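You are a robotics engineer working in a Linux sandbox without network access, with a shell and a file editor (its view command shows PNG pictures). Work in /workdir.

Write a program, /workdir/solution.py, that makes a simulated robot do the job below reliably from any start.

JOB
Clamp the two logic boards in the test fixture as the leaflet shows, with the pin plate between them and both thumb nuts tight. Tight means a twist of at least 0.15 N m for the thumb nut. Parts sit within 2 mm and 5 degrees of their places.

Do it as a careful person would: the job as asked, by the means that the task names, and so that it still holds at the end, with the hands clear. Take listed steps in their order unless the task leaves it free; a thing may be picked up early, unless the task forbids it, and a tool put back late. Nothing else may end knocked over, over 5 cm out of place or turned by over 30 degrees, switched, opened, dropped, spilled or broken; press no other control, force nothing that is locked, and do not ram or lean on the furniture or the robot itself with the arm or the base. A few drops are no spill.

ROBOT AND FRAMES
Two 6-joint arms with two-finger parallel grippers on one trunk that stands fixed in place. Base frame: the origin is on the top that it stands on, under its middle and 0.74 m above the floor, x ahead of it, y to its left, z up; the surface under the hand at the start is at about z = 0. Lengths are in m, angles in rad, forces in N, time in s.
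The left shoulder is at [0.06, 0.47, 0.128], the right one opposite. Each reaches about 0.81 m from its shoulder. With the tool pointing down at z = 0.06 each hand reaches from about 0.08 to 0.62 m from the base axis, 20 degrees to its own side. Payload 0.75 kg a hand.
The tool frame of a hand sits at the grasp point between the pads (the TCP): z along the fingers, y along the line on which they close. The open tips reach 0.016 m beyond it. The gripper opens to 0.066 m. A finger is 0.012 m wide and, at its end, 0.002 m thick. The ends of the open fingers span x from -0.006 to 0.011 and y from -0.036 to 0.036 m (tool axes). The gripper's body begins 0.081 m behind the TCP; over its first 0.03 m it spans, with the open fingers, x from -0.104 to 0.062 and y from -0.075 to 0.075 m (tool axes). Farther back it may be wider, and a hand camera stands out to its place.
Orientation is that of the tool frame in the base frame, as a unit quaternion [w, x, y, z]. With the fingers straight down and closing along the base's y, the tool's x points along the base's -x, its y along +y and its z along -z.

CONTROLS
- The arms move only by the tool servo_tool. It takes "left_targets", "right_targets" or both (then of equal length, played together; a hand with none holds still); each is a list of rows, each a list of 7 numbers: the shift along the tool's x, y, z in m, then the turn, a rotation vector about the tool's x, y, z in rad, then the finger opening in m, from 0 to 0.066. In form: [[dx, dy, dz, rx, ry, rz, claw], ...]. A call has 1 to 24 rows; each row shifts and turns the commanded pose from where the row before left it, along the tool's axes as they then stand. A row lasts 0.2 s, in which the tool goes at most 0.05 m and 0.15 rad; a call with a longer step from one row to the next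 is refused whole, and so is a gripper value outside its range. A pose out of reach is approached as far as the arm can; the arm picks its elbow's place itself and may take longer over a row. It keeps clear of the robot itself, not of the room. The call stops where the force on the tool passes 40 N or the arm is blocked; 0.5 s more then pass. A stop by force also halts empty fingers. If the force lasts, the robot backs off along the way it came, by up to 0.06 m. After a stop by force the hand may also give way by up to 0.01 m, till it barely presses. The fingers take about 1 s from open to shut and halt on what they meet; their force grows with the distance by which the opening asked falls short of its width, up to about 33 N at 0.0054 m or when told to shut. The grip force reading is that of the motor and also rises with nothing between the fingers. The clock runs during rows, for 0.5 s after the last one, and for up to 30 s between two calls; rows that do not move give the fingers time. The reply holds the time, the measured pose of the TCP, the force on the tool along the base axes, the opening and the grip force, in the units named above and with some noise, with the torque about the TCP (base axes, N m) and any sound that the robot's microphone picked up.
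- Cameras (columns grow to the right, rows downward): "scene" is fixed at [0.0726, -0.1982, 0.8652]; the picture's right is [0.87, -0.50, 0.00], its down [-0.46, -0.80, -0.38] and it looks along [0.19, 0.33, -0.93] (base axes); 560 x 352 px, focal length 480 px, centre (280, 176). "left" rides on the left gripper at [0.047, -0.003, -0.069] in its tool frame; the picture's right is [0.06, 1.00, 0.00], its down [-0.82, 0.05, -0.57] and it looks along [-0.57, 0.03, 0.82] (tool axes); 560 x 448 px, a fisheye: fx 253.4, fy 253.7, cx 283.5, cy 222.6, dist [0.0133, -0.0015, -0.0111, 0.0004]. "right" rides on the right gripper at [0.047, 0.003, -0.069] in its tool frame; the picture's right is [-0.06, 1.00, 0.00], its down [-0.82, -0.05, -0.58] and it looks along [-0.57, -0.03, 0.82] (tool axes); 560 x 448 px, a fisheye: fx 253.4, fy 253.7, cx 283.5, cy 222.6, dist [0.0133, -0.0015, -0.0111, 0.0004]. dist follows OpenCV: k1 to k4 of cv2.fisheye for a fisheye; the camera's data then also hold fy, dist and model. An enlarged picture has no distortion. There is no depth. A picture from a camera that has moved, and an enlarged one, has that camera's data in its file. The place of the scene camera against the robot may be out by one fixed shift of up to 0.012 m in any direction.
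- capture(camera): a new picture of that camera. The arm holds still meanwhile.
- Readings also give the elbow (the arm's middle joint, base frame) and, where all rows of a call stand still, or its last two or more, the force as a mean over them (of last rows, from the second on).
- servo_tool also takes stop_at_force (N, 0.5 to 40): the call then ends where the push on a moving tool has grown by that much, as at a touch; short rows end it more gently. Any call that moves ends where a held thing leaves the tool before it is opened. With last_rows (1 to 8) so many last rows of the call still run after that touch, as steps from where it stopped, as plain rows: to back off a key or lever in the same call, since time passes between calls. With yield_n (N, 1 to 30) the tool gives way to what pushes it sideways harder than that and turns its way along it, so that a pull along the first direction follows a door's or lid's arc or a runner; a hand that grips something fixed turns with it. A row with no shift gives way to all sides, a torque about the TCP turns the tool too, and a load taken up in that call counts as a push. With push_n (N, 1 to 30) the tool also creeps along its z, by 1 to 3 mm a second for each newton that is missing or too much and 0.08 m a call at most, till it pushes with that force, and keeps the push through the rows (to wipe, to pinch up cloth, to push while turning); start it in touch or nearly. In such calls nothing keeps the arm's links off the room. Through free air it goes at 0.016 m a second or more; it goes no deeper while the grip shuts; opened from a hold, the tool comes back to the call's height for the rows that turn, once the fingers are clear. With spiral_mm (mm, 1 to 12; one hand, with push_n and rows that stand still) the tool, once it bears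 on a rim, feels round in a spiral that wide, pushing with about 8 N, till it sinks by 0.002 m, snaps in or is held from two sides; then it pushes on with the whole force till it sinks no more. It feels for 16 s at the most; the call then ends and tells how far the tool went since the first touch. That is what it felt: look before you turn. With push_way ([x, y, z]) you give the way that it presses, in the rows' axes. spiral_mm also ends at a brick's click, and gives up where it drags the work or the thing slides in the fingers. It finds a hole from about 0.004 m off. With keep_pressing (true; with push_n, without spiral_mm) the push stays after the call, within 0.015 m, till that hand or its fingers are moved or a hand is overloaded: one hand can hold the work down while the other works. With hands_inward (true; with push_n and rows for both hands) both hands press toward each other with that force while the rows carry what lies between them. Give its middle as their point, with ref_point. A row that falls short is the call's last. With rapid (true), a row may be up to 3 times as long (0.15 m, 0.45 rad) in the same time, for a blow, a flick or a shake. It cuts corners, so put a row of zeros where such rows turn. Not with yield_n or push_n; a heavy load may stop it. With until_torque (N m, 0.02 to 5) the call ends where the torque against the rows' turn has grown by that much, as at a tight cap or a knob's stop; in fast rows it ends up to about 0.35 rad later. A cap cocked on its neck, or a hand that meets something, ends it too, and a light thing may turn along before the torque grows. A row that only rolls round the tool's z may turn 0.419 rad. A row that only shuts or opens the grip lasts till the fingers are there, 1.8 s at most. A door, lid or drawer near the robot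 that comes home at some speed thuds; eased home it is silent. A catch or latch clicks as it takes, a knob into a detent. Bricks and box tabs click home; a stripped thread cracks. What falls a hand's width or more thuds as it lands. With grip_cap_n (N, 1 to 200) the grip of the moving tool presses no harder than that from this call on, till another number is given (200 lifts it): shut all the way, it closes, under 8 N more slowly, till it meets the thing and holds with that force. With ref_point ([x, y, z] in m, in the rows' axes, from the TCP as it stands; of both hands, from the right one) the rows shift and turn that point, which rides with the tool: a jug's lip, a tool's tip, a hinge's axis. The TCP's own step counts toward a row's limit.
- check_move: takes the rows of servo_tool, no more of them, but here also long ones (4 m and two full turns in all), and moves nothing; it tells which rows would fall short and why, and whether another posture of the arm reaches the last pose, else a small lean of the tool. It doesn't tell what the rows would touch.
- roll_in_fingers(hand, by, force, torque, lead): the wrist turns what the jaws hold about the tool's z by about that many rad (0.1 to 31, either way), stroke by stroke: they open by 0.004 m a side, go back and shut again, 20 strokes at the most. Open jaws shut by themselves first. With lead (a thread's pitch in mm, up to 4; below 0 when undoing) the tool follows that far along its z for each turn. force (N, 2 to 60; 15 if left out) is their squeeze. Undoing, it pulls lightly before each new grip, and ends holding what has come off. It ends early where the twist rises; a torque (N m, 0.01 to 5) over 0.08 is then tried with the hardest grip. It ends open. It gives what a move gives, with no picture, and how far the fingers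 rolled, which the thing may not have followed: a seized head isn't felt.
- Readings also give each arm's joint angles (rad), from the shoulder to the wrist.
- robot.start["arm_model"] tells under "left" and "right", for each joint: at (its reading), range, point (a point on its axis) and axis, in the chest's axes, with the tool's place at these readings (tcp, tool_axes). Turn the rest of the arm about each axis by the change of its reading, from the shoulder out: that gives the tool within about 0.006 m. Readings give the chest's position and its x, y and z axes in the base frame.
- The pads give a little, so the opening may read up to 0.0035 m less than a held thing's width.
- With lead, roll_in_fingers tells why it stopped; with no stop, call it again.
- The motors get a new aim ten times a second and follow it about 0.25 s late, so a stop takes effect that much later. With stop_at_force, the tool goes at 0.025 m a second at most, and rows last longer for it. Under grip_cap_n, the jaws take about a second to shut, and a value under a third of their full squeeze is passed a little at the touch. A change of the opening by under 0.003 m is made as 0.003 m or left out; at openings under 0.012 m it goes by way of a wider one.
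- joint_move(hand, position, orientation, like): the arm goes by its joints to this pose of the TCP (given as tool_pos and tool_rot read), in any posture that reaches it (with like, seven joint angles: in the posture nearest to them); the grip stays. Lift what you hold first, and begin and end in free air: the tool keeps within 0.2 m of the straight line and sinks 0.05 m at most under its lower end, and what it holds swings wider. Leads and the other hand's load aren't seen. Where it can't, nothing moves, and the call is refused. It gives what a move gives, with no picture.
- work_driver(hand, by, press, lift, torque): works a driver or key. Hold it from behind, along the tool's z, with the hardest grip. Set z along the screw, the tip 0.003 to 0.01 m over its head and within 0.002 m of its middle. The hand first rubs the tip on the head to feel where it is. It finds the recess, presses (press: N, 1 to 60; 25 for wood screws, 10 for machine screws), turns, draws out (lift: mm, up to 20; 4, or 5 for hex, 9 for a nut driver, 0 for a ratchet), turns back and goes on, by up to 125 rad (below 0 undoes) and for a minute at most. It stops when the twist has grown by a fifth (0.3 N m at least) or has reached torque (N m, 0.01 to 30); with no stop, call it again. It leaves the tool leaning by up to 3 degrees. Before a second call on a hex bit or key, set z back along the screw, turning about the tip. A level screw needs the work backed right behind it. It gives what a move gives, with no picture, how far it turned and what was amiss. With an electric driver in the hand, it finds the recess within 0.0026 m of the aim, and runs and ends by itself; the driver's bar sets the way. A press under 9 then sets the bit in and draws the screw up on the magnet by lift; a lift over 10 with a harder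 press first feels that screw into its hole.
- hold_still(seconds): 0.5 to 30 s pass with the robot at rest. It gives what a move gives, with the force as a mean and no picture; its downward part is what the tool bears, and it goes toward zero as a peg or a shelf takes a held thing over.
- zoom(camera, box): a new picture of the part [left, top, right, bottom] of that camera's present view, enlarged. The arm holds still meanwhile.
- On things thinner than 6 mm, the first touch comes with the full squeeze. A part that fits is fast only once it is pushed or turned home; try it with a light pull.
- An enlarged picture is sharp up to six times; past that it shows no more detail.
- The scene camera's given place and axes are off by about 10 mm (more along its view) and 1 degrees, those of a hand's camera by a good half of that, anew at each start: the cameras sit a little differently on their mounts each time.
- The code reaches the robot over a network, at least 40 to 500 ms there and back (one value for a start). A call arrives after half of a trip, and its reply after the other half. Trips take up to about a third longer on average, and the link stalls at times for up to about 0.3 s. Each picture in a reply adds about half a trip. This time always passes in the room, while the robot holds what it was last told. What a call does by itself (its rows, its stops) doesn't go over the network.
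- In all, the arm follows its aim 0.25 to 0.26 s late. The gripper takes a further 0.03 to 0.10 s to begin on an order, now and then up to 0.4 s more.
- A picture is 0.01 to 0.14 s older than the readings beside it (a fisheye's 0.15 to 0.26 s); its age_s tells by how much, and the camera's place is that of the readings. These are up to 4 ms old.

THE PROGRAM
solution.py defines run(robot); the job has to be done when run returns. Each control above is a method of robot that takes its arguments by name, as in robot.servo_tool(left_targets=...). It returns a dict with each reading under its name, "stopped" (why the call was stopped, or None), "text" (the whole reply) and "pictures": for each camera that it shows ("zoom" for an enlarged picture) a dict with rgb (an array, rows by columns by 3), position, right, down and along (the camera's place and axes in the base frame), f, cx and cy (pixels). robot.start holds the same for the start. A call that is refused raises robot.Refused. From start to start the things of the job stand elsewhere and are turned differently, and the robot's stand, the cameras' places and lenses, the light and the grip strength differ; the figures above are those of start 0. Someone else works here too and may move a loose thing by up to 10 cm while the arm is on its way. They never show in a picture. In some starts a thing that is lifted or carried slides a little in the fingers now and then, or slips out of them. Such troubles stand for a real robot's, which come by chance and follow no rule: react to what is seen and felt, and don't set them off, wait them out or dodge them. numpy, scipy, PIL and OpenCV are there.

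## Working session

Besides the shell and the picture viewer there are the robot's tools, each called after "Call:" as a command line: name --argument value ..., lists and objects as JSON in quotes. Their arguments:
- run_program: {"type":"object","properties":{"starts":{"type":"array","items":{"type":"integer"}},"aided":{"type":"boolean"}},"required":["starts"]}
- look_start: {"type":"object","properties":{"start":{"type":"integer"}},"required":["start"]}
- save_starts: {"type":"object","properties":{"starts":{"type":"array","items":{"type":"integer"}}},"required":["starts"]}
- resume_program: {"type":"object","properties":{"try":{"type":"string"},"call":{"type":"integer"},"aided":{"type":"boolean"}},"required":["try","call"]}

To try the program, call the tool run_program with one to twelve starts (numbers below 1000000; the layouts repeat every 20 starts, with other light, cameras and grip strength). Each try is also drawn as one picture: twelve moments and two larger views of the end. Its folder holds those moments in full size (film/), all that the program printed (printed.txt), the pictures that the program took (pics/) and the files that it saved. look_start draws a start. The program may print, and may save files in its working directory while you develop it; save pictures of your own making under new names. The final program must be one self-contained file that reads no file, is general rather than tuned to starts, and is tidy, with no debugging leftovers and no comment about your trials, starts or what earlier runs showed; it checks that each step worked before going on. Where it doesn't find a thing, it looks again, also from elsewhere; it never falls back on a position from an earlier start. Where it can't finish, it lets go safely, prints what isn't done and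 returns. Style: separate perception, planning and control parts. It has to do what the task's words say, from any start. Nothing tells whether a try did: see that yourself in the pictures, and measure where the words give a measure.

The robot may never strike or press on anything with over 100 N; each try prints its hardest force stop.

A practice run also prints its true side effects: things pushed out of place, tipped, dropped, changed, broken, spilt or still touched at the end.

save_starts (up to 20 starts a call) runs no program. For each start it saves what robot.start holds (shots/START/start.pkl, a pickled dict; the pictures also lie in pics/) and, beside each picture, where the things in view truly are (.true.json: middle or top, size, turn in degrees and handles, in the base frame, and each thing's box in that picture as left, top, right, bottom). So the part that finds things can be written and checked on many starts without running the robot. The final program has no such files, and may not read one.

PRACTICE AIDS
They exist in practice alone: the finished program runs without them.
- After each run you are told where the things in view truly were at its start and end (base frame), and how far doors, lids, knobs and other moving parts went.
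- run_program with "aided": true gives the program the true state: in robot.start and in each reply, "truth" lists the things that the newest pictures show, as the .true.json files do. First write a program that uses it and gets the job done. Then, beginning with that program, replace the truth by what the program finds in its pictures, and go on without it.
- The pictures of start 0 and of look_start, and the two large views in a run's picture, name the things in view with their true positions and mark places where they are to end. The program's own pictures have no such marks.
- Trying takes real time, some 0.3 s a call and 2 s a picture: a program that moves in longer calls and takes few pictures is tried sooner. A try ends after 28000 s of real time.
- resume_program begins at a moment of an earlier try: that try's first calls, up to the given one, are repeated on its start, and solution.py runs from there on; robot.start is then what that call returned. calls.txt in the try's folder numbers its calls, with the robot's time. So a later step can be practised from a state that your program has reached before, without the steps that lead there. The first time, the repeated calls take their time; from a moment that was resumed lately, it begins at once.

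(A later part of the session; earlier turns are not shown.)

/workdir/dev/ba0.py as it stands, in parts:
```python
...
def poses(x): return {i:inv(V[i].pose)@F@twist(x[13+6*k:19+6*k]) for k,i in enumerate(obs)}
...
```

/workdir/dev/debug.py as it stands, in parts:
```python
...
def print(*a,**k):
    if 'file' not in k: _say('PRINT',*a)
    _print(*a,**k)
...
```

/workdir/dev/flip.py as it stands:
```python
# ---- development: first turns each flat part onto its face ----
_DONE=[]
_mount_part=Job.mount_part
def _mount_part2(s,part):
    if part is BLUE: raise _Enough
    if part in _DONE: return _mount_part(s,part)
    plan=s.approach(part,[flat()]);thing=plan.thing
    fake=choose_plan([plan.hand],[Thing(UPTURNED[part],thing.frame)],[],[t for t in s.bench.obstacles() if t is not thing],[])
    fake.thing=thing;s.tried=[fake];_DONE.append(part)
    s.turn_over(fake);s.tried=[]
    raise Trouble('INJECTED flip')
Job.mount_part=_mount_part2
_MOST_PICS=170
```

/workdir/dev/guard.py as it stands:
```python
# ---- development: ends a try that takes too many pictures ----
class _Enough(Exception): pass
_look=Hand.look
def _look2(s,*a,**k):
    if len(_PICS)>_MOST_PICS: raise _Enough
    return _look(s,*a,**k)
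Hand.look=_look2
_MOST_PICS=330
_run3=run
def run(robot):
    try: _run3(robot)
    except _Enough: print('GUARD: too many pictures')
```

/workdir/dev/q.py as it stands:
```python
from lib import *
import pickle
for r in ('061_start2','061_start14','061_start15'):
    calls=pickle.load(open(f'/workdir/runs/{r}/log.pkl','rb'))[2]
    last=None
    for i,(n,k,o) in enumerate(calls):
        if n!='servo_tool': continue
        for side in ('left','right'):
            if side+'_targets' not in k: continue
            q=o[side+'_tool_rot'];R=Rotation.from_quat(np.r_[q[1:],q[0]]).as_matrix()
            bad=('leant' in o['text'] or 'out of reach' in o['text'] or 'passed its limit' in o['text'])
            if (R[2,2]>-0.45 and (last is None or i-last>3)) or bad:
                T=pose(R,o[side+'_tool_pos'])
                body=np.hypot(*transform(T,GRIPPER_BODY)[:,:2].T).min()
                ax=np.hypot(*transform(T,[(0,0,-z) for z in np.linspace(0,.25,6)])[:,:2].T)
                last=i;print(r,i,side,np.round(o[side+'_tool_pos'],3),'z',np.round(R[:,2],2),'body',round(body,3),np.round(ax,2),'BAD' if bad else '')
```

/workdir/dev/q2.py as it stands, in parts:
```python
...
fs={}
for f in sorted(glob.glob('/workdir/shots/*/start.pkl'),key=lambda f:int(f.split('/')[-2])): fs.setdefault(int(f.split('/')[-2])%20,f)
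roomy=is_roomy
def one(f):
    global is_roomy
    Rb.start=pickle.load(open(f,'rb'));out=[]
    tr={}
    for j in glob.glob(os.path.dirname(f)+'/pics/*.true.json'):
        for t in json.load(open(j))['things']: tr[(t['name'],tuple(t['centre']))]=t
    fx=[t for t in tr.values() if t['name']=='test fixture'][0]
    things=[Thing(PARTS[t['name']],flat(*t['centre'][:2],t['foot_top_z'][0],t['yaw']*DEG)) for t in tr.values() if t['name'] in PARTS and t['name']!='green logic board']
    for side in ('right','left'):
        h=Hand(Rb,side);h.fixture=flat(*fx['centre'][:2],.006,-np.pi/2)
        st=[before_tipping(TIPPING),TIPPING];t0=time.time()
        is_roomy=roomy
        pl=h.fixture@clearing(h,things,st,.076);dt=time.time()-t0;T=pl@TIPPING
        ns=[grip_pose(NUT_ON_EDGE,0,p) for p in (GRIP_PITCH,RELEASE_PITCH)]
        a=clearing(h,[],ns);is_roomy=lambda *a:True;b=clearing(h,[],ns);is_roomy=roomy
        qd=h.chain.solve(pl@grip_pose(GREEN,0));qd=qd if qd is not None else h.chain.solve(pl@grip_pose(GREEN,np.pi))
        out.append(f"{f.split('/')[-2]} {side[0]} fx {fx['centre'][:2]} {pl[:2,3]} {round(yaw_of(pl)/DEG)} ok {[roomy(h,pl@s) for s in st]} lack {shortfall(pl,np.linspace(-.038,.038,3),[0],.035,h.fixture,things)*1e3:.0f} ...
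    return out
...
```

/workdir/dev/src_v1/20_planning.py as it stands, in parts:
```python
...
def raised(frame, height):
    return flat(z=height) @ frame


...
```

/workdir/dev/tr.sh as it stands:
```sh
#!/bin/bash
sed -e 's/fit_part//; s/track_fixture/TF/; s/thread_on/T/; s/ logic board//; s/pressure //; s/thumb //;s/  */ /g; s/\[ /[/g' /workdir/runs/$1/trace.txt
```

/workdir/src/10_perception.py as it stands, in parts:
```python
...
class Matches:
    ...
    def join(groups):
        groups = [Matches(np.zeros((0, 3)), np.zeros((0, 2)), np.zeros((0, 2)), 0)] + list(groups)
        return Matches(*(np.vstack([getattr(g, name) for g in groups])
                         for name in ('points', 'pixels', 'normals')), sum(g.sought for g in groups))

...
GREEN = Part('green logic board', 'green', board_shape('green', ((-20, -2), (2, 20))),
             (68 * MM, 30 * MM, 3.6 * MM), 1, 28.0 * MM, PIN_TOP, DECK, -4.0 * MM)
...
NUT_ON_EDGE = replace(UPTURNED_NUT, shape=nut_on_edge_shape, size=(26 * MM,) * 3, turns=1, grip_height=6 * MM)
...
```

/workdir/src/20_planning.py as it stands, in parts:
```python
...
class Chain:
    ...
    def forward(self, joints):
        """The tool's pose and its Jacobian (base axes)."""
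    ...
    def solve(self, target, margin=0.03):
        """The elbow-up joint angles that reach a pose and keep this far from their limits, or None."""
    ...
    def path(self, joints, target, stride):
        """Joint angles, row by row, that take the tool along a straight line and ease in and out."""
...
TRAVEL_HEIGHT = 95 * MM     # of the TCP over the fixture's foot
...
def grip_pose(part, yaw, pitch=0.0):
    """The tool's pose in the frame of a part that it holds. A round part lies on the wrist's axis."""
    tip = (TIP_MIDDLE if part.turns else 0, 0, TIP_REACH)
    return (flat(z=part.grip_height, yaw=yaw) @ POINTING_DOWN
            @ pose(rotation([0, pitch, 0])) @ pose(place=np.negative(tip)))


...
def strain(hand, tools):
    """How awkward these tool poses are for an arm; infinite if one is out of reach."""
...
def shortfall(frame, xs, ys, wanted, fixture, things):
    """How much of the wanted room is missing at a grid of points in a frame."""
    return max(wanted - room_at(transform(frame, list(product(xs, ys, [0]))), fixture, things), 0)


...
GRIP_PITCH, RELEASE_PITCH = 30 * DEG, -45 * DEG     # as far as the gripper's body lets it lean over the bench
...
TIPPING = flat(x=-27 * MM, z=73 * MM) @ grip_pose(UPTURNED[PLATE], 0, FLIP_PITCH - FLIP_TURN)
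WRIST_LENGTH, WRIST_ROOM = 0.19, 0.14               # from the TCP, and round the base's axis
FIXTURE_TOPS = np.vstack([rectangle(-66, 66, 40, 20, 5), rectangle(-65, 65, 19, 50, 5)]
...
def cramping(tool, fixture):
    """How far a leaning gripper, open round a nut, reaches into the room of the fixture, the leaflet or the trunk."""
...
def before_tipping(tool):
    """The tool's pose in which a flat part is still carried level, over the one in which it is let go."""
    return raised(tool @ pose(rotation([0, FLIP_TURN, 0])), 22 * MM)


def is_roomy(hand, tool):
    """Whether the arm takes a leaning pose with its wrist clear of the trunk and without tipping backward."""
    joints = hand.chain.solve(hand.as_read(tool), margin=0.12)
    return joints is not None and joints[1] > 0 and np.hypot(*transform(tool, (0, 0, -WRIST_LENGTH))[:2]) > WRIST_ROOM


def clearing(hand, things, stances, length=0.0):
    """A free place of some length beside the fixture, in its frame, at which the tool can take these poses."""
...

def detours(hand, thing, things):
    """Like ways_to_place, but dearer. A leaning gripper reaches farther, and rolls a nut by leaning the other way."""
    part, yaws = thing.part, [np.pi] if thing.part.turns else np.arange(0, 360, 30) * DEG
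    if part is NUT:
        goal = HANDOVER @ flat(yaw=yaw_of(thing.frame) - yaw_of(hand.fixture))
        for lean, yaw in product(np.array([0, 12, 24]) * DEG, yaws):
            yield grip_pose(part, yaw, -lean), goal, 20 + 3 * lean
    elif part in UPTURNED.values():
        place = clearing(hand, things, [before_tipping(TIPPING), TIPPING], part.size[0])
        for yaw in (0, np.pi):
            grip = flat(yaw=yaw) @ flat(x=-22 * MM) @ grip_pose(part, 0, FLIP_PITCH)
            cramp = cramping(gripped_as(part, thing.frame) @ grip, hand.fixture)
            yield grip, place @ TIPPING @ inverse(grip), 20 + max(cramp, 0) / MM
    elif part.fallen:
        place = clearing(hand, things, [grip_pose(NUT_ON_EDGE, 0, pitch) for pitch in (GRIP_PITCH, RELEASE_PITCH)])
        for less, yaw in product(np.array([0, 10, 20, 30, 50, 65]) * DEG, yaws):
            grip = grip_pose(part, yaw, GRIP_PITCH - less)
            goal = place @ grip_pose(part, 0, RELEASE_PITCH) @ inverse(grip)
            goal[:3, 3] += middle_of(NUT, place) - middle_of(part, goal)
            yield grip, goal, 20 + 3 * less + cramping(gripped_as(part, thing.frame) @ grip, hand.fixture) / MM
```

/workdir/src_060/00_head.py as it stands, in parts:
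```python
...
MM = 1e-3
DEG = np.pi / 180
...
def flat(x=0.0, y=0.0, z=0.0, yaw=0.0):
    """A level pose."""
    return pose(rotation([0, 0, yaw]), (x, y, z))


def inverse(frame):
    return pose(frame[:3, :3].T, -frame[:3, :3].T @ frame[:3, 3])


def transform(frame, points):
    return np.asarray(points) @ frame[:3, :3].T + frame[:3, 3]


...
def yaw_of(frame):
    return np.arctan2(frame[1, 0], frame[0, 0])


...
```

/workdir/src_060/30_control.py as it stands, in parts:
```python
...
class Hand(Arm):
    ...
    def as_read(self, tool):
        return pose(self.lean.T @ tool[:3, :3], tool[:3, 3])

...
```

Call:
run_program --starts '[2,15,8]'

```text
start 2: the program ran to its end; ended at 364 s after 200 calls; force stops 0; side effects: none; picture: runs/062_start2/film.png
truly, at the start (base frame, m): green logic board middle [0.135, 0.125, 0.016], turned -104.0 degrees; pin plate middle [0.122, -0.17, 0.017], turned -69.0 degrees; blue logic board middle [0.222, -0.175, 0.016], turned -12.0 degrees; pressure bar middle [0.22, 0.145, 0.018], turned -81.0 degrees; thumb nut middle [0.256, -0.006, 0.014], turned 159.0 degrees; thumb nut middle [0.25, -0.06, 0.014], turned 90.0 degrees; test fixture leaflet middle [0.44, -0.031, 0.133], turned -92.0 degrees; grey job board middle [0.18, -0.025, 0.007], turned -90.0 degrees; test fixture middle [0.155, -0.025, 0.035], turned -90.0 degrees; pencil middle [0.503, -0.419, 0.089], turned -29.0 degrees; marker pen middle [0.533, -0.418, 0.072], turned 17.0 degrees; pen middle [0.506, -0.45, 0.075], turned 29.0 degrees; pen middle [0.555, -0.421, 0.075], turned -152.0 degrees; pen pot middle [0.531, -0.435, 0.049], turned -90.0 degrees; pencil middle [0.558, -0.45, 0.089], turned 150.0 degrees; pen middle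 [0.529, -0.463, 0.075], turned 91.0 degrees
truly, at the end (base frame, m): green logic board middle [0.155, -0.025, 0.036], turned -90.0 degrees; pin plate middle [0.155, -0.025, 0.041], turned -90.0 degrees; blue logic board middle [0.222, -0.176, 0.016], turned -12.0 degrees; pressure bar middle [0.22, 0.145, 0.018], turned -81.0 degrees; thumb nut middle [0.256, -0.006, 0.014], turned 159.0 degrees; thumb nut middle [0.25, -0.06, 0.014], turned 90.0 degrees; test fixture middle [0.155, -0.025, 0.035], turned -90.0 degrees; grey job board middle [0.18, -0.025, 0.007], turned -90.0 degrees; test fixture leaflet middle [0.44, -0.031, 0.133], turned -92.0 degrees; tissue box middle [0.5, 0.505, 0.085], turned -82.0 degrees
green logic board: the left arm fell short
green logic board: the left arm stopped in row 2 (left hand): the arm was blocked (upper arm on something outside); the commanded pose is now the measured one
pin plate: INJECTED flip
pin plate: it had fallen on its face
GUARD: too many pictures

start 15: the program ran to its end; ended at 501 s after 237 calls; force stops 0; side effects: none; picture: runs/062_start15/film.png
truly, at the start (base frame, m): green logic board middle [0.185, 0.225, 0.016], turned -104.0 degrees; pin plate middle [0.172, -0.07, 0.017], turned -69.0 degrees; blue logic board middle [0.272, -0.075, 0.016], turned -12.0 degrees; pressure bar middle [0.27, 0.245, 0.018], turned -81.0 degrees; thumb nut middle [0.3, 0.11, 0.014], turned 90.0 degrees; thumb nut middle [0.286, 0.017, 0.014], turned -123.0 degrees; test fixture middle [0.205, 0.075, 0.035], turned -90.0 degrees; grey job board middle [0.23, 0.075, 0.007], turned -90.0 degrees; test fixture leaflet middle [0.492, 0.048, 0.133], turned -96.0 degrees; pencil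 middle [0.553, -0.319, 0.089], turned -29.0 degrees
truly, at the end (base frame, m): green logic board middle [0.251, 0.223, 0.021], turned 9.0 degrees; pin plate middle [0.172, -0.07, 0.017], turned -69.0 degrees; blue logic board middle [0.272, -0.075, 0.016], turned -12.0 degrees; pressure bar middle [0.27, 0.245, 0.018], turned -81.0 degrees; thumb nut middle [0.3, 0.11, 0.014], turned 90.0 degrees; thumb nut middle [0.286, 0.017, 0.014], turned -123.0 degrees; pencil middle [0.553, -0.319, 0.089], turned -29.0 degrees; pen middle [0.556, -0.35, 0.075], turned 29.0 degrees; pen middle [0.579, -0.363, 0.075], turned 91.0 degrees; marker pen middle [0.583, -0.318, 0.072], turned 17.0 degrees; pencil middle [0.608, -0.35, 0.089], turned 150.0 degrees; pen middle [0.605, -0.321, 0.075], turned -152.0 degrees; pen pot middle [0.581, -0.335, 0.049], turned -90.0 degrees; duct tape middle [0.55, -0.46, 0.024], turned -90.0 degrees; test fixture leaflet middle [0.492, 0.048, 0.133], turned -96.0 degrees; test fixture middle [0.205, 0.075, 0.035], turned -90.0 degrees
green logic board: INJECTED flip
green logic board: the fingers did not close on it
green logic board: the fingers did not close on it
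green logic board: the fingers did not close on it
green logic board: the fingers did not close on it
green logic board: the fingers did not close on it
green logic board: the fingers did not close on it
green logic board: the fingers did not close on it
green logic board: the fingers did not close on it
green logic board: the fingers did not close on it
green logic board: the fingers did not close on it
green logic board: the fingers did not close on it
Gave up: the green logic board would not go on. Not done: green logic board, pin plate, blue logic board, pressure bar, thumb nut, thumb nut

start 8: the program ran to its end; ended at 298 s after 197 calls; force stops 0; side effects: none; picture: runs/062_start8/film.png
truly, at the start (base frame, m): green logic board middle [0.135, 0.175, 0.016], turned -104.0 degrees; pin plate middle [0.122, -0.12, 0.017], turned -69.0 degrees; blue logic board middle [0.222, -0.125, 0.016], turned -12.0 degrees; pressure bar middle [0.22, 0.195, 0.018], turned -81.0 degrees; thumb nut middle [0.243, 0.035, 0.014], turned 22.0 degrees; thumb nut middle [0.25, -0.01, 0.014], turned 90.0 degrees; test fixture leaflet middle [0.457, 0.004, 0.133], turned -96.0 degrees; grey job board middle [0.18, 0.025, 0.007], turned -90.0 degrees; test fixture middle [0.155, 0.025, 0.035], turned -90.0 degrees; pencil middle [0.503, -0.369, 0.089], turned -29.0 degrees; marker pen middle [0.533, -0.368, 0.072], turned 17.0 degrees; pen pot middle [0.531, -0.384, 0.049], turned -90.0 degrees
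truly, at the end (base frame, m): green logic board middle [0.155, 0.025, 0.036], turned -90.0 degrees; pin plate middle [0.155, 0.025, 0.041], turned -90.0 degrees; blue logic board middle [0.222, -0.125, 0.016], turned -12.0 degrees; pressure bar middle [0.22, 0.195, 0.018], turned -81.0 degrees; thumb nut middle [0.243, 0.035, 0.014], turned 22.0 degrees; thumb nut middle [0.25, -0.01, 0.014], turned 90.0 degrees; test fixture middle [0.155, 0.025, 0.035], turned -90.0 degrees; grey job board middle [0.18, 0.025, 0.007], turned -90.0 degrees; test fixture leaflet middle [0.457, 0.004, 0.133], turned -96.0 degrees; tissue box middle [0.5, 0.555, 0.085], turned -82.0 degrees
green logic board: INJECTED flip
green logic board: it had fallen on its face
pin plate: the right arm fell short
GUARD: too many pictures
```

```bash
cd /workdir/dev; sed -i "s/'061_start2','061_start14','061_start15'/'062_start2','062_start8','062_start15'/" q.py; sed -i "s/'z',np.round(R\[:,2\],2),/'z',np.round(R[:,2],2),np.round(o[side+'_joint angles'],2),/" q.py; python3 q.py; cd ..; for r in 062_start2 062_start8; do dev/tr.sh $r | grep -v "TEXT \['hardest" | grep -v '^ #' | grep -B4 -A1 -E "out of reach|leant" | cut -c1-260 | head -24; done; dev/tr.sh 062_start15 | sed -n '/INJECTED/,$p' | head -40 | cut -c1-200
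```

```text
062_start2 40 left [0.11 0.16 0.1 ] z [ 0.15 -0.72 -0.68] [ 1.46 -0.4   0.    2.66 -0.79  0.09  0.78] body 0.137 [0.19 0.22 0.25 0.28 0.31 0.34] BAD
062_start2 41 left [0.1  0.16 0.1 ] z [ 0.12 -0.68 -0.72] [ 1.46 -0.4   0.    2.65 -0.3   0.14  0.24] body 0.137 [0.19 0.22 0.25 0.28 0.31 0.34] BAD
062_start2 42 left [0.1  0.16 0.1 ] z [ 0.12 -0.67 -0.73] [ 1.46 -0.4   0.    2.62 -0.24  0.18  0.16] body 0.134 [0.19 0.22 0.25 0.28 0.31 0.34] BAD
062_start2 44 left [0.13 0.16 0.1 ] z [ 0.03 -0.41 -0.91] [ 1.3  -0.28  0.    2.36  0.13  0.64  1.73] body 0.153 [0.21 0.22 0.24 0.25 0.27 0.29] BAD
062_start2 108 right [ 0.2  -0.22  0.1 ] z [ 0.78 -0.46 -0.44] [ 1.61  0.25  0.    2.13 -0.86  1.59  2.1 ] body 0.183 [0.3  0.26 0.22 0.18 0.14 0.11] 
062_start2 112 right [ 0.2  -0.22  0.1 ] z [ 0.98  0.01 -0.18] [ 1.78  0.22  0.    2.48 -1.31  1.49  2.68] body 0.188 [0.3  0.27 0.25 0.23 0.22 0.23] 
062_start2 141 right [ 0.2  -0.22  0.1 ] z [ 0.78 -0.46 -0.43] [ 1.61  0.25  0.    2.13 -0.87  1.59  2.1 ] body 0.184 [0.3  0.26 0.22 0.18 0.14 0.11] 
062_start2 145 right [ 0.2  -0.23  0.1 ] z [ 0.98  0.   -0.18] [ 1.78  0.22  0.    2.48 -1.31  1.49  2.68] body 0.19 [0.3  0.27 0.25 0.23 0.23 0.23] 
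062_start8 39 left [0.15 0.17 0.1 ] z [ 0.95  0.21 -0.24] [ 1.86  0.37  0.    2.09 -1.02  1.68  2.35] body 0.114 [0.23 0.19 0.16 0.14 0.14 0.15] 
062_start8 43 left [0.15 0.17 0.1 ] z [ 1.   -0.04 -0.07] [ 1.94  0.39  0.    2.26 -1.25  1.66  2.66] body 0.119 [0.23 0.2  0.18 0.18 0.19 0.21] 
062_start8 66 left [0.19 0.17 0.1 ] z [ 0.95  0.23 -0.23] [ 1.75  0.37  0.    2.1  -1.1   1.64  2.35] body 0.14 [0.25 0.21 0.17 0.14 0.13 0.13] 
062_start8 70 left [0.19 0.17 0.1 ] z [ 1.   -0.04 -0.06] [ 1.81  0.38  0.    2.3  -1.35  1.61  2.67] body 0.143 [0.25 0.22 0.2  0.18 0.18 0.19] 
062_start8 143 right [ 0.12 -0.15  0.11] z [ 0.14  0.74 -0.65] [ 1.42 -0.4   0.    2.65 -0.64  0.04  0.56] body 0.138 [0.19 0.22 0.25 0.28 0.31 0.35] BAD
062_start15 41 left [0.25 0.23 0.1 ] z [ 0.73  0.54 -0.41] [ 1.44  0.28  0.    2.1  -0.93  1.57  2.1 ] body 0.233 [0.34 0.3  0.25 0.21 0.16 0.12] 
062_start15 45 left [0.25 0.23 0.1 ] z [ 0.98  0.09 -0.18] [ 1.58  0.22  0.    2.47 -1.4   1.45  2.7 ] body 0.229 [0.35 0.31 0.27 0.25 0.22 0.21] 
[35] l opening (0,) -> 29.2 g 33.2 F [-0.1 0.7 0.1]
[36] l turn_over/pick_up/lift step [0. 0. 15.] miss [-0.2 0. -1. ] F [0.6 0.5 -2.1] p -2.3 w 29.2
[37] l turn_over/travel/rise step [0. 0. 60.6] miss [0. 1.6 -1.5] F [-0.1 0.2 -1.8] p -2.0 w 29.2
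[39] l turn_over/travel step [-31.8 -1.2 6.4] miss [-1. -0.1 0.1] F [-1.4 1.8 -0.4] p -0.6 w 29.2
[40] TEXT ["left hand out of reach, approached as far as the arm can: row 23 (row 23: the arm can't take that pose from this posture; short by 0.004 m and 0.052 rad)", 'the left upper arm leant on something, up to 43 N', 'hardest press of base, trunk or arm so
[41] TEXT ['the left upper arm leant on something, up to 48 N', 'hardest press of base, trunk or arm so far: 47 N', 'stops so far: 2', 'stopped in row 3 (left hand): the arm was blocked (upper arm on something outside); the commanded pose is now the measured o
[41] l turn_over/travel step [1. 0.1 -5. ] miss [-9.4 7. -8.6] F [1. -0.7 0.2] p 0.0 w 29.2
PRINT green: the left arm fell short
[42] TEXT ['the left upper arm leant on something, up to 48 N', 'hardest press of base, trunk or arm so far: 47 N', 'stops so far: 3', 'stopped in row 2 (left hand): the arm was blocked (upper arm on something outside); the commanded pose is now the measured o
[42] l let_go/put_down/travel/rise step [0. 0. 8.6] miss [0.8 -0.8 -5.8] F [-0.7 -1.7 -1.7] p -1.9 w 29.2
PRINT green: the left arm stopped in row 2 (left hand): the arm was blocked (upper arm on something outside); the commanded pose is now the measured one
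[43] TEXT ['the left upper arm leant on something, up to 23 N', 'hardest press of base, trunk or arm so far: 47 N', 'stops so far: 3']
[44] TEXT ['the left upper arm leant on something, up to 8 N', 'hardest press of base, trunk or arm so far: 47 N', 'stops so far: 3']
[45] l let_go/put_down/travel step [40.3 -4.5 6.1] miss [0.2 0.2 0.7] F [-1.7 1.2 -0.5] p -0.7 w 29.2
[138] r opening (0,) -> 37.6 g 22.0 F [0.3 1.7 -0.5]
[139] r turn_over/pick_up/lift step [0. 0. 15.] miss [1. -0.8 -1.6] F [0.1 0.3 -2.7] p -2.1 w 37.6
[140] r turn_over/travel/rise step [0. 0. 60.1] miss [0. -1.5 -1.4] F [0.2 0.4 -1.7] p -1.1 w 37.6
[142] r turn_over/travel step [-20.6 -1.6 6.3] miss [-0.8 0.1 0.4] F [0.1 -1.7 -0.7] p -0.1 w 37.6
[143] TEXT ["right hand out of reach, approached as far as the arm can: row 22 (row 22: the arm can't take that pose from this posture; short by 0.001 m and 0.052 rad)"]
[144] r turn_over/travel step [0.8 -0.1 -5.3] miss [5.3 -8.8 15.7] F [-0.4 2.1 -1.3] p -0.7 w 37.6
PRINT green: INJECTED flip
[48] l approach/search/vantages/travel step [6.2 -134.9 185. ] miss [0.6 -0.3 -1.2] F [-2.2 3.4 -2.4] p -3.3 w 66.0
 #21 pic21@50 search/identify/find_either_face/find_part: green [-1.3 -1.5 6.2 -4.1 -24.1 -8.9] n=95 share=0.42
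 #22 pic21@50 search/identify/find_either_face/find_part: green [0. -0. -0.1 -0. -0.1 0. ] n=94 share=0.42
 #23 pic21@50 search/identify/find_either_face/find_part: green S [-0.9 -1.7 5.4 -3.5 -24.3 -8.7] n=118 share=0.86
 #24 pic21@50 search/identify/find_either_face/find_part: green S [0.2 -0.4 -0.8 1.2 -0.5 0.2] n=88 share=0.64
[52] l approach/travel step [-47.1 116.2 -187.7] miss [-0.5 0.7 -0.3] F [0.9 -2.1 1. ] p 0.0 w 66.0
 #25 pic22@53 approach/identify/find_either_face/find_part: green [-2. -0.5 1.2 -1.1 -25.3 1. ] n=98 share=0.43
 #26 pic22@53 approach/identify/find_either_face/find_part: green [-0. 0. 0. 0. 0. 0.] n=98 share=0.44
 #27 pic22@53 approach/identify/find_either_face/find_part: green S [-1.5 -0.5 0.2 -1.2 -25.3 0.9] n=137 share=1.00
 #28 pic22@53 approach/identify/find_either_face/find_part: green S [0. -0. 0.1 -0. 0.1 -0. ] n=98 share=0.72
[54] l approach/travel step [8.6 6.2 0.3] miss [-0.7 0.1 -0. ] F [1.4 -2.1 -0.1] p -1.1 w 66.0
 #29 pic23@55 approach/identify/find_either_face/find_part: green [-1.9 1. 1. -1.7 -25.4 -0.4] n=98 share=0.44
 #30 pic23@55 approach/identify/find_either_face/find_part: green [-0. 0. 0. 0. 0. 0.] n=98 share=0.43
 #31 pic23@55 approach/identify/find_either_face/find_part: green S [-1.5 1. 0. -1.8 -25.4 -0.4] n=137 share=1.00
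 #32 pic23@55 approach/identify/find_either_face/find_part: green S [-0. -0. 0.1 -0.1 0.1 -0. ] n=98 share=0.72
[56] l turn_over/pick_up/reach/settle step [0.7 -0.9 -57.8] miss [0.5 -0.5 -0.1] F [-0.4 -0.3 1.3] p 0.0 w 42.0
 #33 pic24@57 turn_over/pick_up/follow/track_part: green S [0.9 2.5 0.5 0.3 -0.1 0.4] n=134 share=1.00
 -- green in fixture [-148.4 60. 12.4] tilt [2.7 -24.5] | in hand [21.6 -3. 34. ]
[58] l turn_over/pick_up/straddle/lower step [-3.6 2.1 -4.6] miss [0.5 -0.4 -0.9] F [1. -0.9 0.8] p -0.5 w 42.0
[59] l turn_over/pick_up/straddle/lower step [0.6 0.7 -2.3] miss [-0.4 -0.2 0.2] F [0.4 -0.5 1.5] p 0.2 w 42.0
[60] l turn_over/pick_up/straddle/settle step [1.4 0.4 -3. ] miss [0.5 0.1 0.2] F [-0.2 -1.5 1.2] p -0.1 w 42.0
[61] l turn_over/pick_up/straddle/lower step [0.5 0.2 -3. ] miss [0.6 -0.3 0.2] F [0.4 -0.5 1.3] p 0.0 w 42.0
[62] l opening (0,) -> 0.0 g 25.6 F [-0.7 0.4 -1.5]
PRINT green: the fingers did not close on it
[63] l run/run/let_go/rise step [0. 0. 71.5] miss [-0.7 0.7 -0.6] F [-1.4 -0.3 -1.5] p -2.8 w 0.0
[65] l approach/search/vantages/travel step [39.5 -125.4 189.5] miss [0.5 -1.7 -0.9] F [-2.5 1.3 -2.1] p -3.4 w 66.0
 #34 pic26@67 search/identify/find_either_face/find_part: green [-1.8 -1.6 5.8 -4. -24. -8.8] n=93 share=0.41
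 #35 pic26@67 search/identify/find_either_face/find_part: green [-0. 0.1 0.1 0.1 0.1 -0. ] n=93 share=0.41
 #36 pic26@67 search/identify/find_either_face/find_part: green S [-1.5 -1.8 5. -3.7 -24.3 -8.8] n=122 share=0.88
 #37 pic26@67 search/identify/find_either_face/find_part: green S [0.1 -0.2 -0.3 0.7 -0.3 0.1] n=92 share=0.67
[69] l approach/travel step [-47.1 117.9 -188. ] miss [0.8 0.5 -0.2] F [0.6 -2.4 1.1] p 0.0 w 66.0
 #38 pic27@70 approach/identify/find_either_face/find_part: green [-2. -0.7 1.5 -1.2 -25.5 1. ] n=98 share=0.44
 #39 pic27@70 approach/identify/find_either_face/find_part: green [-0. 0. 0. 0. 0. 0.] n=98 share=0.44
 #40 pic27@70 approach/identify/find_either_face/find_part: green S [-1.6 -0.8 0.6 -1.4 -25.4 0.9] n=136 share=1.00
 #41 pic27@70 approach/identify/find_either_face/find_part: green S [0. -0. 0.1 -0.1 0.1 -0. ] n=98 share=0.72
[71] l approach/travel step [7.8 6.2 0.2] miss [-1.1 0.4 0.3] F [1. -2.9 -0.3] p -1.4 w 66.0
 #42 pic28@72 approach/identify/find_either_face/find_part: green [-2.2 0.7 1.2 -1.6 -25.4 -0.3] n=98 share=0.44
 #43 pic28@72 approach/identify/find_either_face/find_part: green [-0. -0. 0. -0. 0. -0.] n=98 share=0.43
 #44 pic28@72 approach/identify/find_either_face/find_part: green S [-1.8 0.7 0.3 -1.5 -25.3 -0.3] n=137 share=1.00
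```

View /workdir/runs/062_start15/film.png

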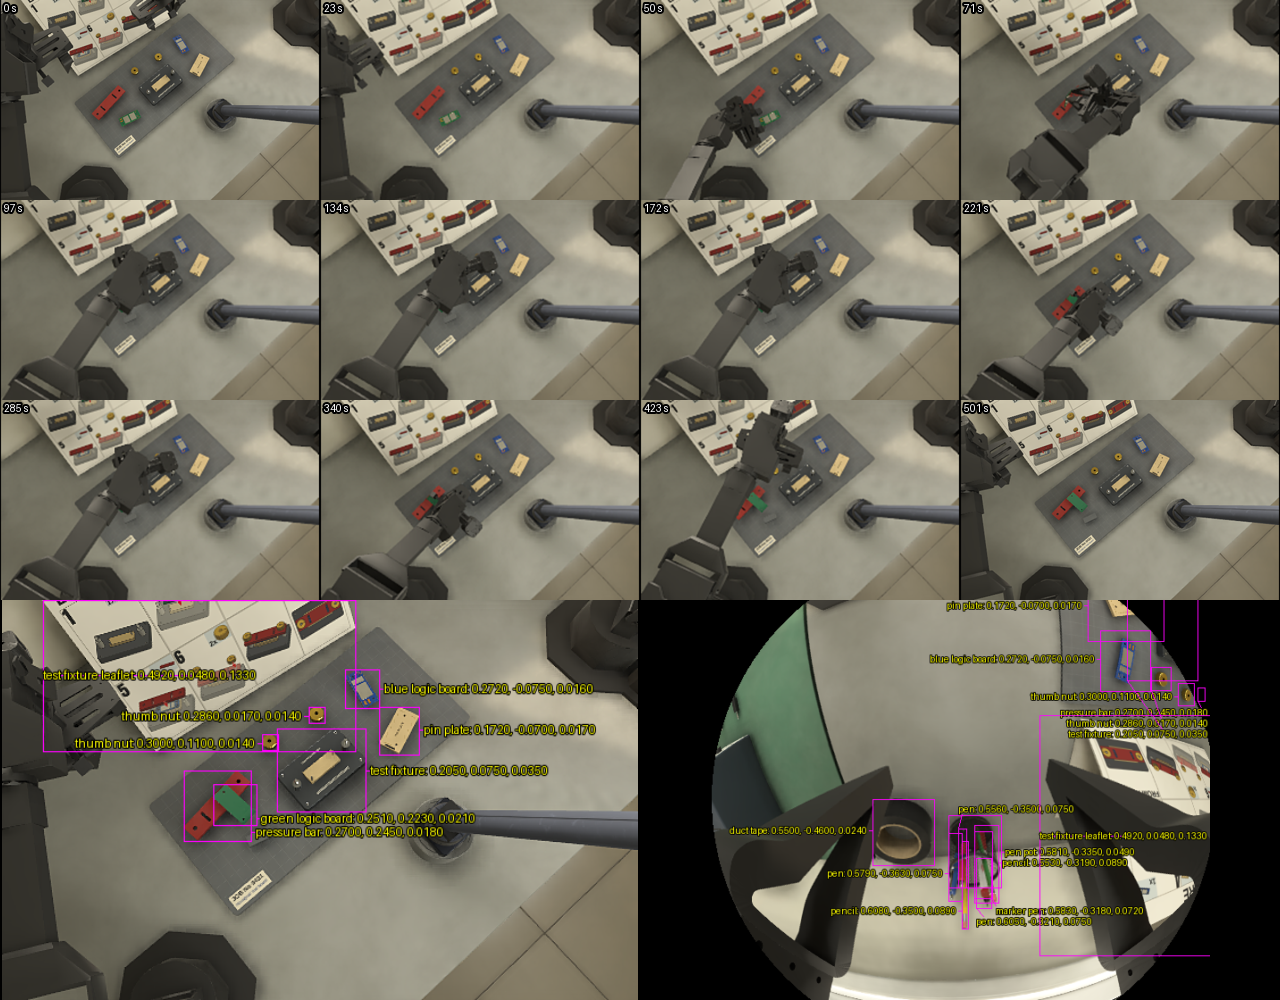

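```bash
cd /workdir; python3 - <<'E'
p='src/20_planning.py';s=open(p).read()
old=s[s.index('def is_roomy('):s.index('def detours(')]
new='''def tips_freely(hand, tool):
    """Whether the arm turns into a tipping pose with its wrist clear of the trunk and its upper arm not thrown back."""
    try:
        steps = hand.chain.path(hand.chain.solve(hand.as_read(before_tipping(tool))), hand.as_read(tool), 14 * MM)
    except Trouble:
        return False
    wrists = np.array([transform(hand.chain.forward(joints)[0], (0, 0, -WRIST_LENGTH)) for joints in steps])
    return np.min(steps, 0)[1] > -0.1 and np.hypot(*wrists[:, :2].T).min() > WRIST_ROOM


def clearings(hand, things, stances, length=0.0):
    """Free places of some length beside the fixture, in its frame, at which the tool can take these poses."""
    def cost(place):
        frame = hand.fixture @ place
        tools = [frame @ stance for stance in stances]
        lacks = [shortfall(frame, np.linspace(-length, length, 3) / 2, [0], 35 * MM, hand.fixture, things)]
        lacks += [cramping(tool, hand.fixture) for tool in tools]
        return sum(lacks) / (10 * MM) + strain(hand, tools + [raised(tool, TRAVEL_HEIGHT) for tool in tools])

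    side = np.sign(transform(inverse(hand.fixture), hand.chain.shoulder)[0])
    places = [flat(side * x * MM, y * MM, 0, yaw * DEG)
              for x, y, yaw in product((150, 170, 190), range(-50, 71, 20), range(0, 360, 45))]
    return sorted(((cost(place), place) for place in places), key=lambda pair: pair[0])


def tipping_place(hand, part, things):
    """The best clearing at which a hand can tip a flat part over, or None."""
    places = clearings(hand, things, [before_tipping(TIPPING), TIPPING], part.size[0])
    return next((place for cost, place in places
                 if cost < 2.2 and tips_freely(hand, hand.fixture @ place @ TIPPING)), None)


'''
s=s.replace(old,new)
old=s[s.index("        place = clearing(hand, things, [before"):s.index("            grip = flat(yaw=yaw) @ flat(x=-22")]
s=s.replace(old,'''        place = tipping_place(hand, part, things)
        for yaw in () if place is None else (0, np.pi):
''')
s=s.replace("        place = clearing(hand, things, [grip_pose(NUT_ON_EDGE, 0, pitch) for pitch in (GRIP_PITCH, RELEASE_PITCH)])",
"        stances = [grip_pose(NUT_ON_EDGE, 0, pitch) for pitch in (GRIP_PITCH, RELEASE_PITCH)]\n        _, place = clearings(hand, things, stances)[0]")
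s=s.replace("0.19, 0.14  ","0.19, 0.12  ")
open(p,'w').write(s)
p='dev/q2.py';s=open(p).read()
s=s[:s.index("        st=[before")].replace("roomy=is_roomy\n","").replace("    global is_roomy\n","")+'''        t0=time.time();pl=tipping_place(h,GREEN,things);dt=time.time()-t0
        ns=[grip_pose(NUT_ON_EDGE,0,p) for p in (GRIP_PITCH,RELEASE_PITCH)];a=clearings(h,[],ns)[0][1]
        if pl is None: out.append(f"{f.split('/')[-2]} {side[0]} None");continue
        pl=h.fixture@pl
        out.append(f"{f.split('/')[-2]} {side[0]} fx {fx['centre'][:2]} {pl[:2,3]} {round(yaw_of(pl)/DEG)} lack {shortfall(pl,np.linspace(-.038,.038,3),[0],.035,h.fixture,things)*1e3:.0f} q {h.chain.solve(pl@TIPPING)} nut {a[:2,3]} {dt:.1f}s")
    return out
with Pool(4) as p:
    for o in p.map(one,[fs[k] for k in (0,1,2,5,8,9,14,15)]): print('\\n'.join(o))
'''
open(p,'w').write(s)
E
cd dev; python3 q2.py
```

```text
0 r fx [0.255, 0.025] [ 0.31 -0.17] 180 lack 15 q [ 1.38  0.41  2.26 -1.68  1.36  2.67] nut [0.19 0.01] 1.3s
0 l fx [0.255, 0.025] [0.22 0.21] 180 lack 0 q [ 1.65  0.32  2.46 -1.45  1.47  2.79] nut [-0.19  0.01] 1.2s
1 r fx [0.205, -0.025] [ 0.26 -0.21] 180 lack 15 q [ 1.53  0.32  2.47 -1.56  1.43  2.79] nut [0.19 0.01] 1.4s
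1 l fx [0.205, -0.025] [0.15 0.15] 0 lack 0 q [ 0.86  0.64  1.76  0.92  1.91 -2.57] nut [-0.19 -0.05] 1.5s
2 r fx [0.155, -0.025] [ 0.21 -0.21] 180 lack 15 q [ 1.73  0.33  2.46 -1.38  1.49  2.79] nut [ 0.17 -0.05] 1.2s
2 l fx [0.155, -0.025] [0.1  0.17] 0 lack 0 q [ 0.92  0.54  1.97  0.95  1.81 -2.64] nut [-0.19 -0.01] 2.0s
5 r fx [0.205, 0.025] [ 0.26 -0.17] 180 lack 15 q [ 1.54  0.4   2.28 -1.54  1.43  2.68] nut [ 0.19 -0.05] 1.5s
5 l fx [0.205, 0.025] [0.17 0.21] 180 lack 0 q [ 1.84  0.34  2.43 -1.27  1.54  2.78] nut [-0.19  0.01] 1.2s
8 r None
8 l fx [0.155, 0.025] [0.1  0.17] 0 lack 0 q [ 0.91  0.53  2.    0.93  1.81 -2.66] nut [-0.17 -0.05] 1.5s
9 r fx [0.255, -0.025] [ 0.31 -0.21] 180 lack 15 q [ 1.34  0.33  2.44 -1.74  1.36  2.78] nut [0.19 0.01] 1.2s
9 l fx [0.255, -0.025] [0.24 0.17] 90 lack 0 q [ 0.57  0.28  2.59  2.09  1.29 -2.9 ] nut [-0.19  0.01] 1.7s
14 r fx [0.305, 0.025] [ 0.36 -0.17] 180 lack 15 q [ 1.22  0.43  2.21 -1.81  1.28  2.65] nut [ 0.19 -0.03] 1.2s
14 l fx [0.305, 0.025] [0.25 0.21] 180 lack 0 q [ 1.53  0.32  2.47 -1.56  1.43  2.79] nut [-0.19 -0.01] 1.5s
15 r fx [0.205, 0.075] [ 0.22 -0.12] -90 lack 16 q [ 0.83  0.29  2.56  2.35  1.22 -2.93] nut [ 0.19 -0.01] 1.6s
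15 l fx [0.205, 0.075] [0.17 0.24] 180 lack 0 q [ 1.87  0.3   2.54 -1.24  1.53  2.85] nut [-0.19  0.01] 1.4s
```

```bash
cd /workdir; sed -i 's/range(-50, 71, 20)/range(-30, 71, 20)/' src/20_planning.py; dev/build.sh; awk 'length>120' solution.py; cp solution.py solution_063.py; dev/build.sh dev/debug.py dev/guard.py dev/flip.py; cd dev; python3 q2.py
```

```text
0 r fx [0.255, 0.025] [ 0.31 -0.17] 180 lack 15 q [ 1.38  0.41  2.26 -1.68  1.36  2.67] nut [0.19 0.01] 1.4s
0 l fx [0.255, 0.025] [0.22 0.21] 180 lack 0 q [ 1.65  0.32  2.46 -1.45  1.47  2.79] nut [-0.19  0.01] 1.1s
1 r fx [0.205, -0.025] [ 0.26 -0.21] 180 lack 15 q [ 1.53  0.32  2.47 -1.56  1.43  2.79] nut [0.19 0.01] 1.2s
1 l fx [0.205, -0.025] [0.23 0.12] 90 lack 19 q [ 0.74  0.3   2.53  2.25  1.23 -2.9 ] nut [-0.19  0.01] 1.2s
2 r fx [0.155, -0.025] [ 0.21 -0.21] 180 lack 15 q [ 1.73  0.33  2.46 -1.38  1.49  2.79] nut [ 0.17 -0.03] 1.3s
2 l fx [0.155, -0.025] [0.12 0.15] 0 lack 0 q [ 0.91  0.6   1.85  0.96  1.85 -2.59] nut [-0.19 -0.01] 1.4s
5 r fx [0.205, 0.025] [ 0.26 -0.17] 180 lack 15 q [ 1.54  0.4   2.28 -1.54  1.43  2.68] nut [0.19 0.01] 1.3s
5 l fx [0.205, 0.025] [0.17 0.21] 180 lack 0 q [ 1.84  0.34  2.43 -1.27  1.54  2.78] nut [-0.19  0.01] 1.1s
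8 r None
8 l fx [0.155, 0.025] [0.12 0.17] 0 lack 0 q [ 0.87  0.55  1.95  0.9   1.84 -2.65] nut [-0.17 -0.03] 1.2s
9 r fx [0.255, -0.025] [ 0.31 -0.21] 180 lack 15 q [ 1.34  0.33  2.44 -1.74  1.36  2.78] nut [0.19 0.01] 0.9s
9 l fx [0.255, -0.025] [0.24 0.17] 90 lack 0 q [ 0.57  0.28  2.59  2.09  1.29 -2.9 ] nut [-0.19  0.01] 1.2s
14 r fx [0.305, 0.025] [ 0.36 -0.17] 180 lack 15 q [ 1.22  0.43  2.21 -1.81  1.28  2.65] nut [ 0.19 -0.03] 1.2s
14 l fx [0.305, 0.025] [0.27 0.21] 180 lack 0 q [ 1.45  0.33  2.46 -1.63  1.4   2.78] nut [-0.19 -0.01] 1.4s
15 r fx [0.205, 0.075] [ 0.22 -0.12] -90 lack 16 q [ 0.83  0.29  2.56  2.35  1.22 -2.93] nut [ 0.19 -0.01] 1.5s
15 l fx [0.205, 0.075] [0.17 0.24] 180 lack 0 q [ 1.87  0.3   2.54 -1.24  1.53  2.85] nut [-0.19  0.01] 1.1s
```

Call:
run_program --starts '[2,15,8]'

```text
start 2: the program ran to its end; ended at 413 s after 242 calls; force stops 0; side effects: none; picture: runs/063_start2/film.png
truly, at the start (base frame, m): green logic board middle [0.135, 0.125, 0.016], turned -104.0 degrees; pin plate middle [0.122, -0.17, 0.017], turned -69.0 degrees; blue logic board middle [0.222, -0.175, 0.016], turned -12.0 degrees; pressure bar middle [0.22, 0.145, 0.018], turned -81.0 degrees; thumb nut middle [0.256, -0.006, 0.014], turned 159.0 degrees; thumb nut middle [0.25, -0.06, 0.014], turned 90.0 degrees; test fixture leaflet middle [0.44, -0.031, 0.133], turned -92.0 degrees; grey job board middle [0.18, -0.025, 0.007], turned -90.0 degrees; test fixture middle [0.155, -0.025, 0.035], turned -90.0 degrees; pencil middle [0.503, -0.419, 0.089], turned -29.0 degrees; marker pen middle [0.533, -0.418, 0.072], turned 17.0 degrees; pen middle [0.506, -0.45, 0.075], turned 29.0 degrees; pen middle [0.555, -0.421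, 0.075], turned -152.0 degrees; pen pot middle [0.531, -0.435, 0.049], turned -90.0 degrees; pencil middle [0.558, -0.45, 0.089], turned 150.0 degrees; pen middle [0.529, -0.463, 0.075], turned 91.0 degrees
truly, at the end (base frame, m): green logic board middle [0.155, -0.025, 0.036], turned -90.0 degrees; pin plate middle [0.155, -0.025, 0.041], turned -90.0 degrees; blue logic board middle [0.222, -0.175, 0.016], turned -12.0 degrees; pressure bar middle [0.22, 0.145, 0.018], turned -81.0 degrees; thumb nut middle [0.256, -0.006, 0.014], turned 159.0 degrees; thumb nut middle [0.25, -0.06, 0.014], turned 90.0 degrees; test fixture middle [0.155, -0.025, 0.035], turned -90.0 degrees; grey job board middle [0.18, -0.025, 0.007], turned -90.0 degrees; test fixture leaflet middle [0.44, -0.031, 0.133], turned -92.0 degrees; tissue box middle [0.5, 0.505, 0.085], turned -82.0 degrees
green logic board: INJECTED flip
green logic board: it had fallen on its face
pin plate: the right arm stopped in row 17 (right hand): the held thing left the tool; the commanded pose is now the measured one
pin plate: there was no room for the fingers
GUARD: too many pictures

start 15: the program ran to its end; ended at 106 s after 50 calls; force stops 0; side effects: none; picture: runs/063_start15/film.png
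truly, at the start (base frame, m): green logic board middle [0.185, 0.225, 0.016], turned -104.0 degrees; pin plate middle [0.172, -0.07, 0.017], turned -69.0 degrees; blue logic board middle [0.272, -0.075, 0.016], turned -12.0 degrees; pressure bar middle [0.27, 0.245, 0.018], turned -81.0 degrees; thumb nut middle [0.3, 0.11, 0.014], turned 90.0 degrees; thumb nut middle [0.286, 0.017, 0.014], turned -123.0 degrees; test fixture middle [0.205, 0.075, 0.035], turned -90.0 degrees; grey job board middle [0.23, 0.075, 0.007], turned -90.0 degrees; test fixture leaflet middle [0.492, 0.048, 0.133], turned -96.0 degrees; pencil middle [0.553, -0.319, 0.089], turned -29.0 degrees
truly, at the end (base frame, m): green logic board middle [0.149, 0.221, 0.011], turned 1.0 degrees; pin plate middle [0.172, -0.07, 0.017], turned -69.0 degrees; blue logic board middle [0.272, -0.075, 0.016], turned -12.0 degrees; pressure bar middle [0.27, 0.245, 0.018], turned -81.0 degrees; thumb nut middle [0.3, 0.11, 0.014], turned 90.0 degrees; thumb nut middle [0.286, 0.017, 0.014], turned -123.0 degrees; pencil middle [0.553, -0.319, 0.089], turned -29.0 degrees; pen middle [0.556, -0.35, 0.075], turned 29.0 degrees; pen middle [0.579, -0.363, 0.075], turned 91.0 degrees; marker pen middle [0.583, -0.318, 0.072], turned 17.0 degrees; pencil middle [0.608, -0.35, 0.089], turned 150.0 degrees; pen middle [0.605, -0.321, 0.075], turned -152.0 degrees; pen pot middle [0.581, -0.335, 0.049], turned -90.0 degrees; duct tape middle [0.55, -0.46, 0.024], turned -90.0 degrees; test fixture leaflet middle [0.492, 0.048, 0.133], turned -96.0 degrees; test fixture middle [0.205, 0.075, 0.035], turned -90.0 degrees
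green logic board: INJECTED flip
green logic board: neither hand can bring the green logic board to its place
green logic board: neither hand can bring the green logic board to its place
green logic board: neither hand can bring the green logic board to its place
green logic board: neither hand can bring the green logic board to its place
green logic board: neither hand can bring the green logic board to its place
green logic board: neither hand can bring the green logic board to its place
green logic board: neither hand can bring the green logic board to its place
green logic board: neither hand can bring the green logic board to its place
green logic board: neither hand can bring the green logic board to its place
green logic board: neither hand can bring the green logic board to its place
green logic board: neither hand can bring the green logic board to its place
Gave up: the green logic board would not go on. Not done: green logic board, pin plate, blue logic board, pressure bar, thumb nut, thumb nut

start 8: the program ran to its end; ended at 113 s after 53 calls; force stops 0; side effects: none; picture: runs/063_start8/film.png
truly, at the start (base frame, m): green logic board middle [0.135, 0.175, 0.016], turned -104.0 degrees; pin plate middle [0.122, -0.12, 0.017], turned -69.0 degrees; blue logic board middle [0.222, -0.125, 0.016], turned -12.0 degrees; pressure bar middle [0.22, 0.195, 0.018], turned -81.0 degrees; thumb nut middle [0.243, 0.035, 0.014], turned 22.0 degrees; thumb nut middle [0.25, -0.01, 0.014], turned 90.0 degrees; test fixture leaflet middle [0.457, 0.004, 0.133], turned -96.0 degrees; grey job board middle [0.18, 0.025, 0.007], turned -90.0 degrees; test fixture middle [0.155, 0.025, 0.035], turned -90.0 degrees; pencil middle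 [0.503, -0.369, 0.089], turned -29.0 degrees; marker pen middle [0.533, -0.368, 0.072], turned 17.0 degrees; pen pot middle [0.531, -0.384, 0.049], turned -90.0 degrees
truly, at the end (base frame, m): green logic board middle [0.145, 0.165, 0.015], turned -170.0 degrees; pin plate middle [0.122, -0.12, 0.017], turned -69.0 degrees; blue logic board middle [0.222, -0.125, 0.016], turned -12.0 degrees; pressure bar middle [0.22, 0.195, 0.018], turned -81.0 degrees; thumb nut middle [0.243, 0.035, 0.014], turned 22.0 degrees; thumb nut middle [0.25, -0.01, 0.014], turned 90.0 degrees; pencil middle [0.503, -0.369, 0.089], turned -29.0 degrees; pen middle [0.506, -0.4, 0.075], turned 29.0 degrees; marker pen middle [0.533, -0.368, 0.072], turned 17.0 degrees; pen middle [0.53, -0.412, 0.075], turned 91.0 degrees; pen middle [0.555, -0.371, 0.075], turned -152.0 degrees; pencil middle [0.558, -0.4, 0.089], turned 150.0 degrees; pen pot middle [0.531, -0.384, 0.049], turned -90.0 degrees; duct tape middle [0.5, -0.51, 0.024], turned -90.0 degrees; tissue box middle [0.5, 0.555, 0.085], turned -82.0 degrees; test fixture leaflet middle [0.457, 0.004, 0.133], turned -96.0 degrees
green logic board: INJECTED flip
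green logic board: neither hand can bring the green logic board to its place
green logic board: neither hand can bring the green logic board to its place
green logic board: neither hand can bring the green logic board to its place
green logic board: neither hand can bring the green logic board to its place
green logic board: neither hand can bring the green logic board to its place
green logic board: neither hand can bring the green logic board to its place
green logic board: neither hand can bring the green logic board to its place
green logic board: neither hand can bring the green logic board to its place
green logic board: neither hand can bring the green logic board to its place
green logic board: neither hand can bring the green logic board to its place
green logic board: neither hand can bring the green logic board to its place
Gave up: the green logic board would not go on. Not done: green logic board, pin plate, blue logic board, pressure bar, thumb nut, thumb nut
```

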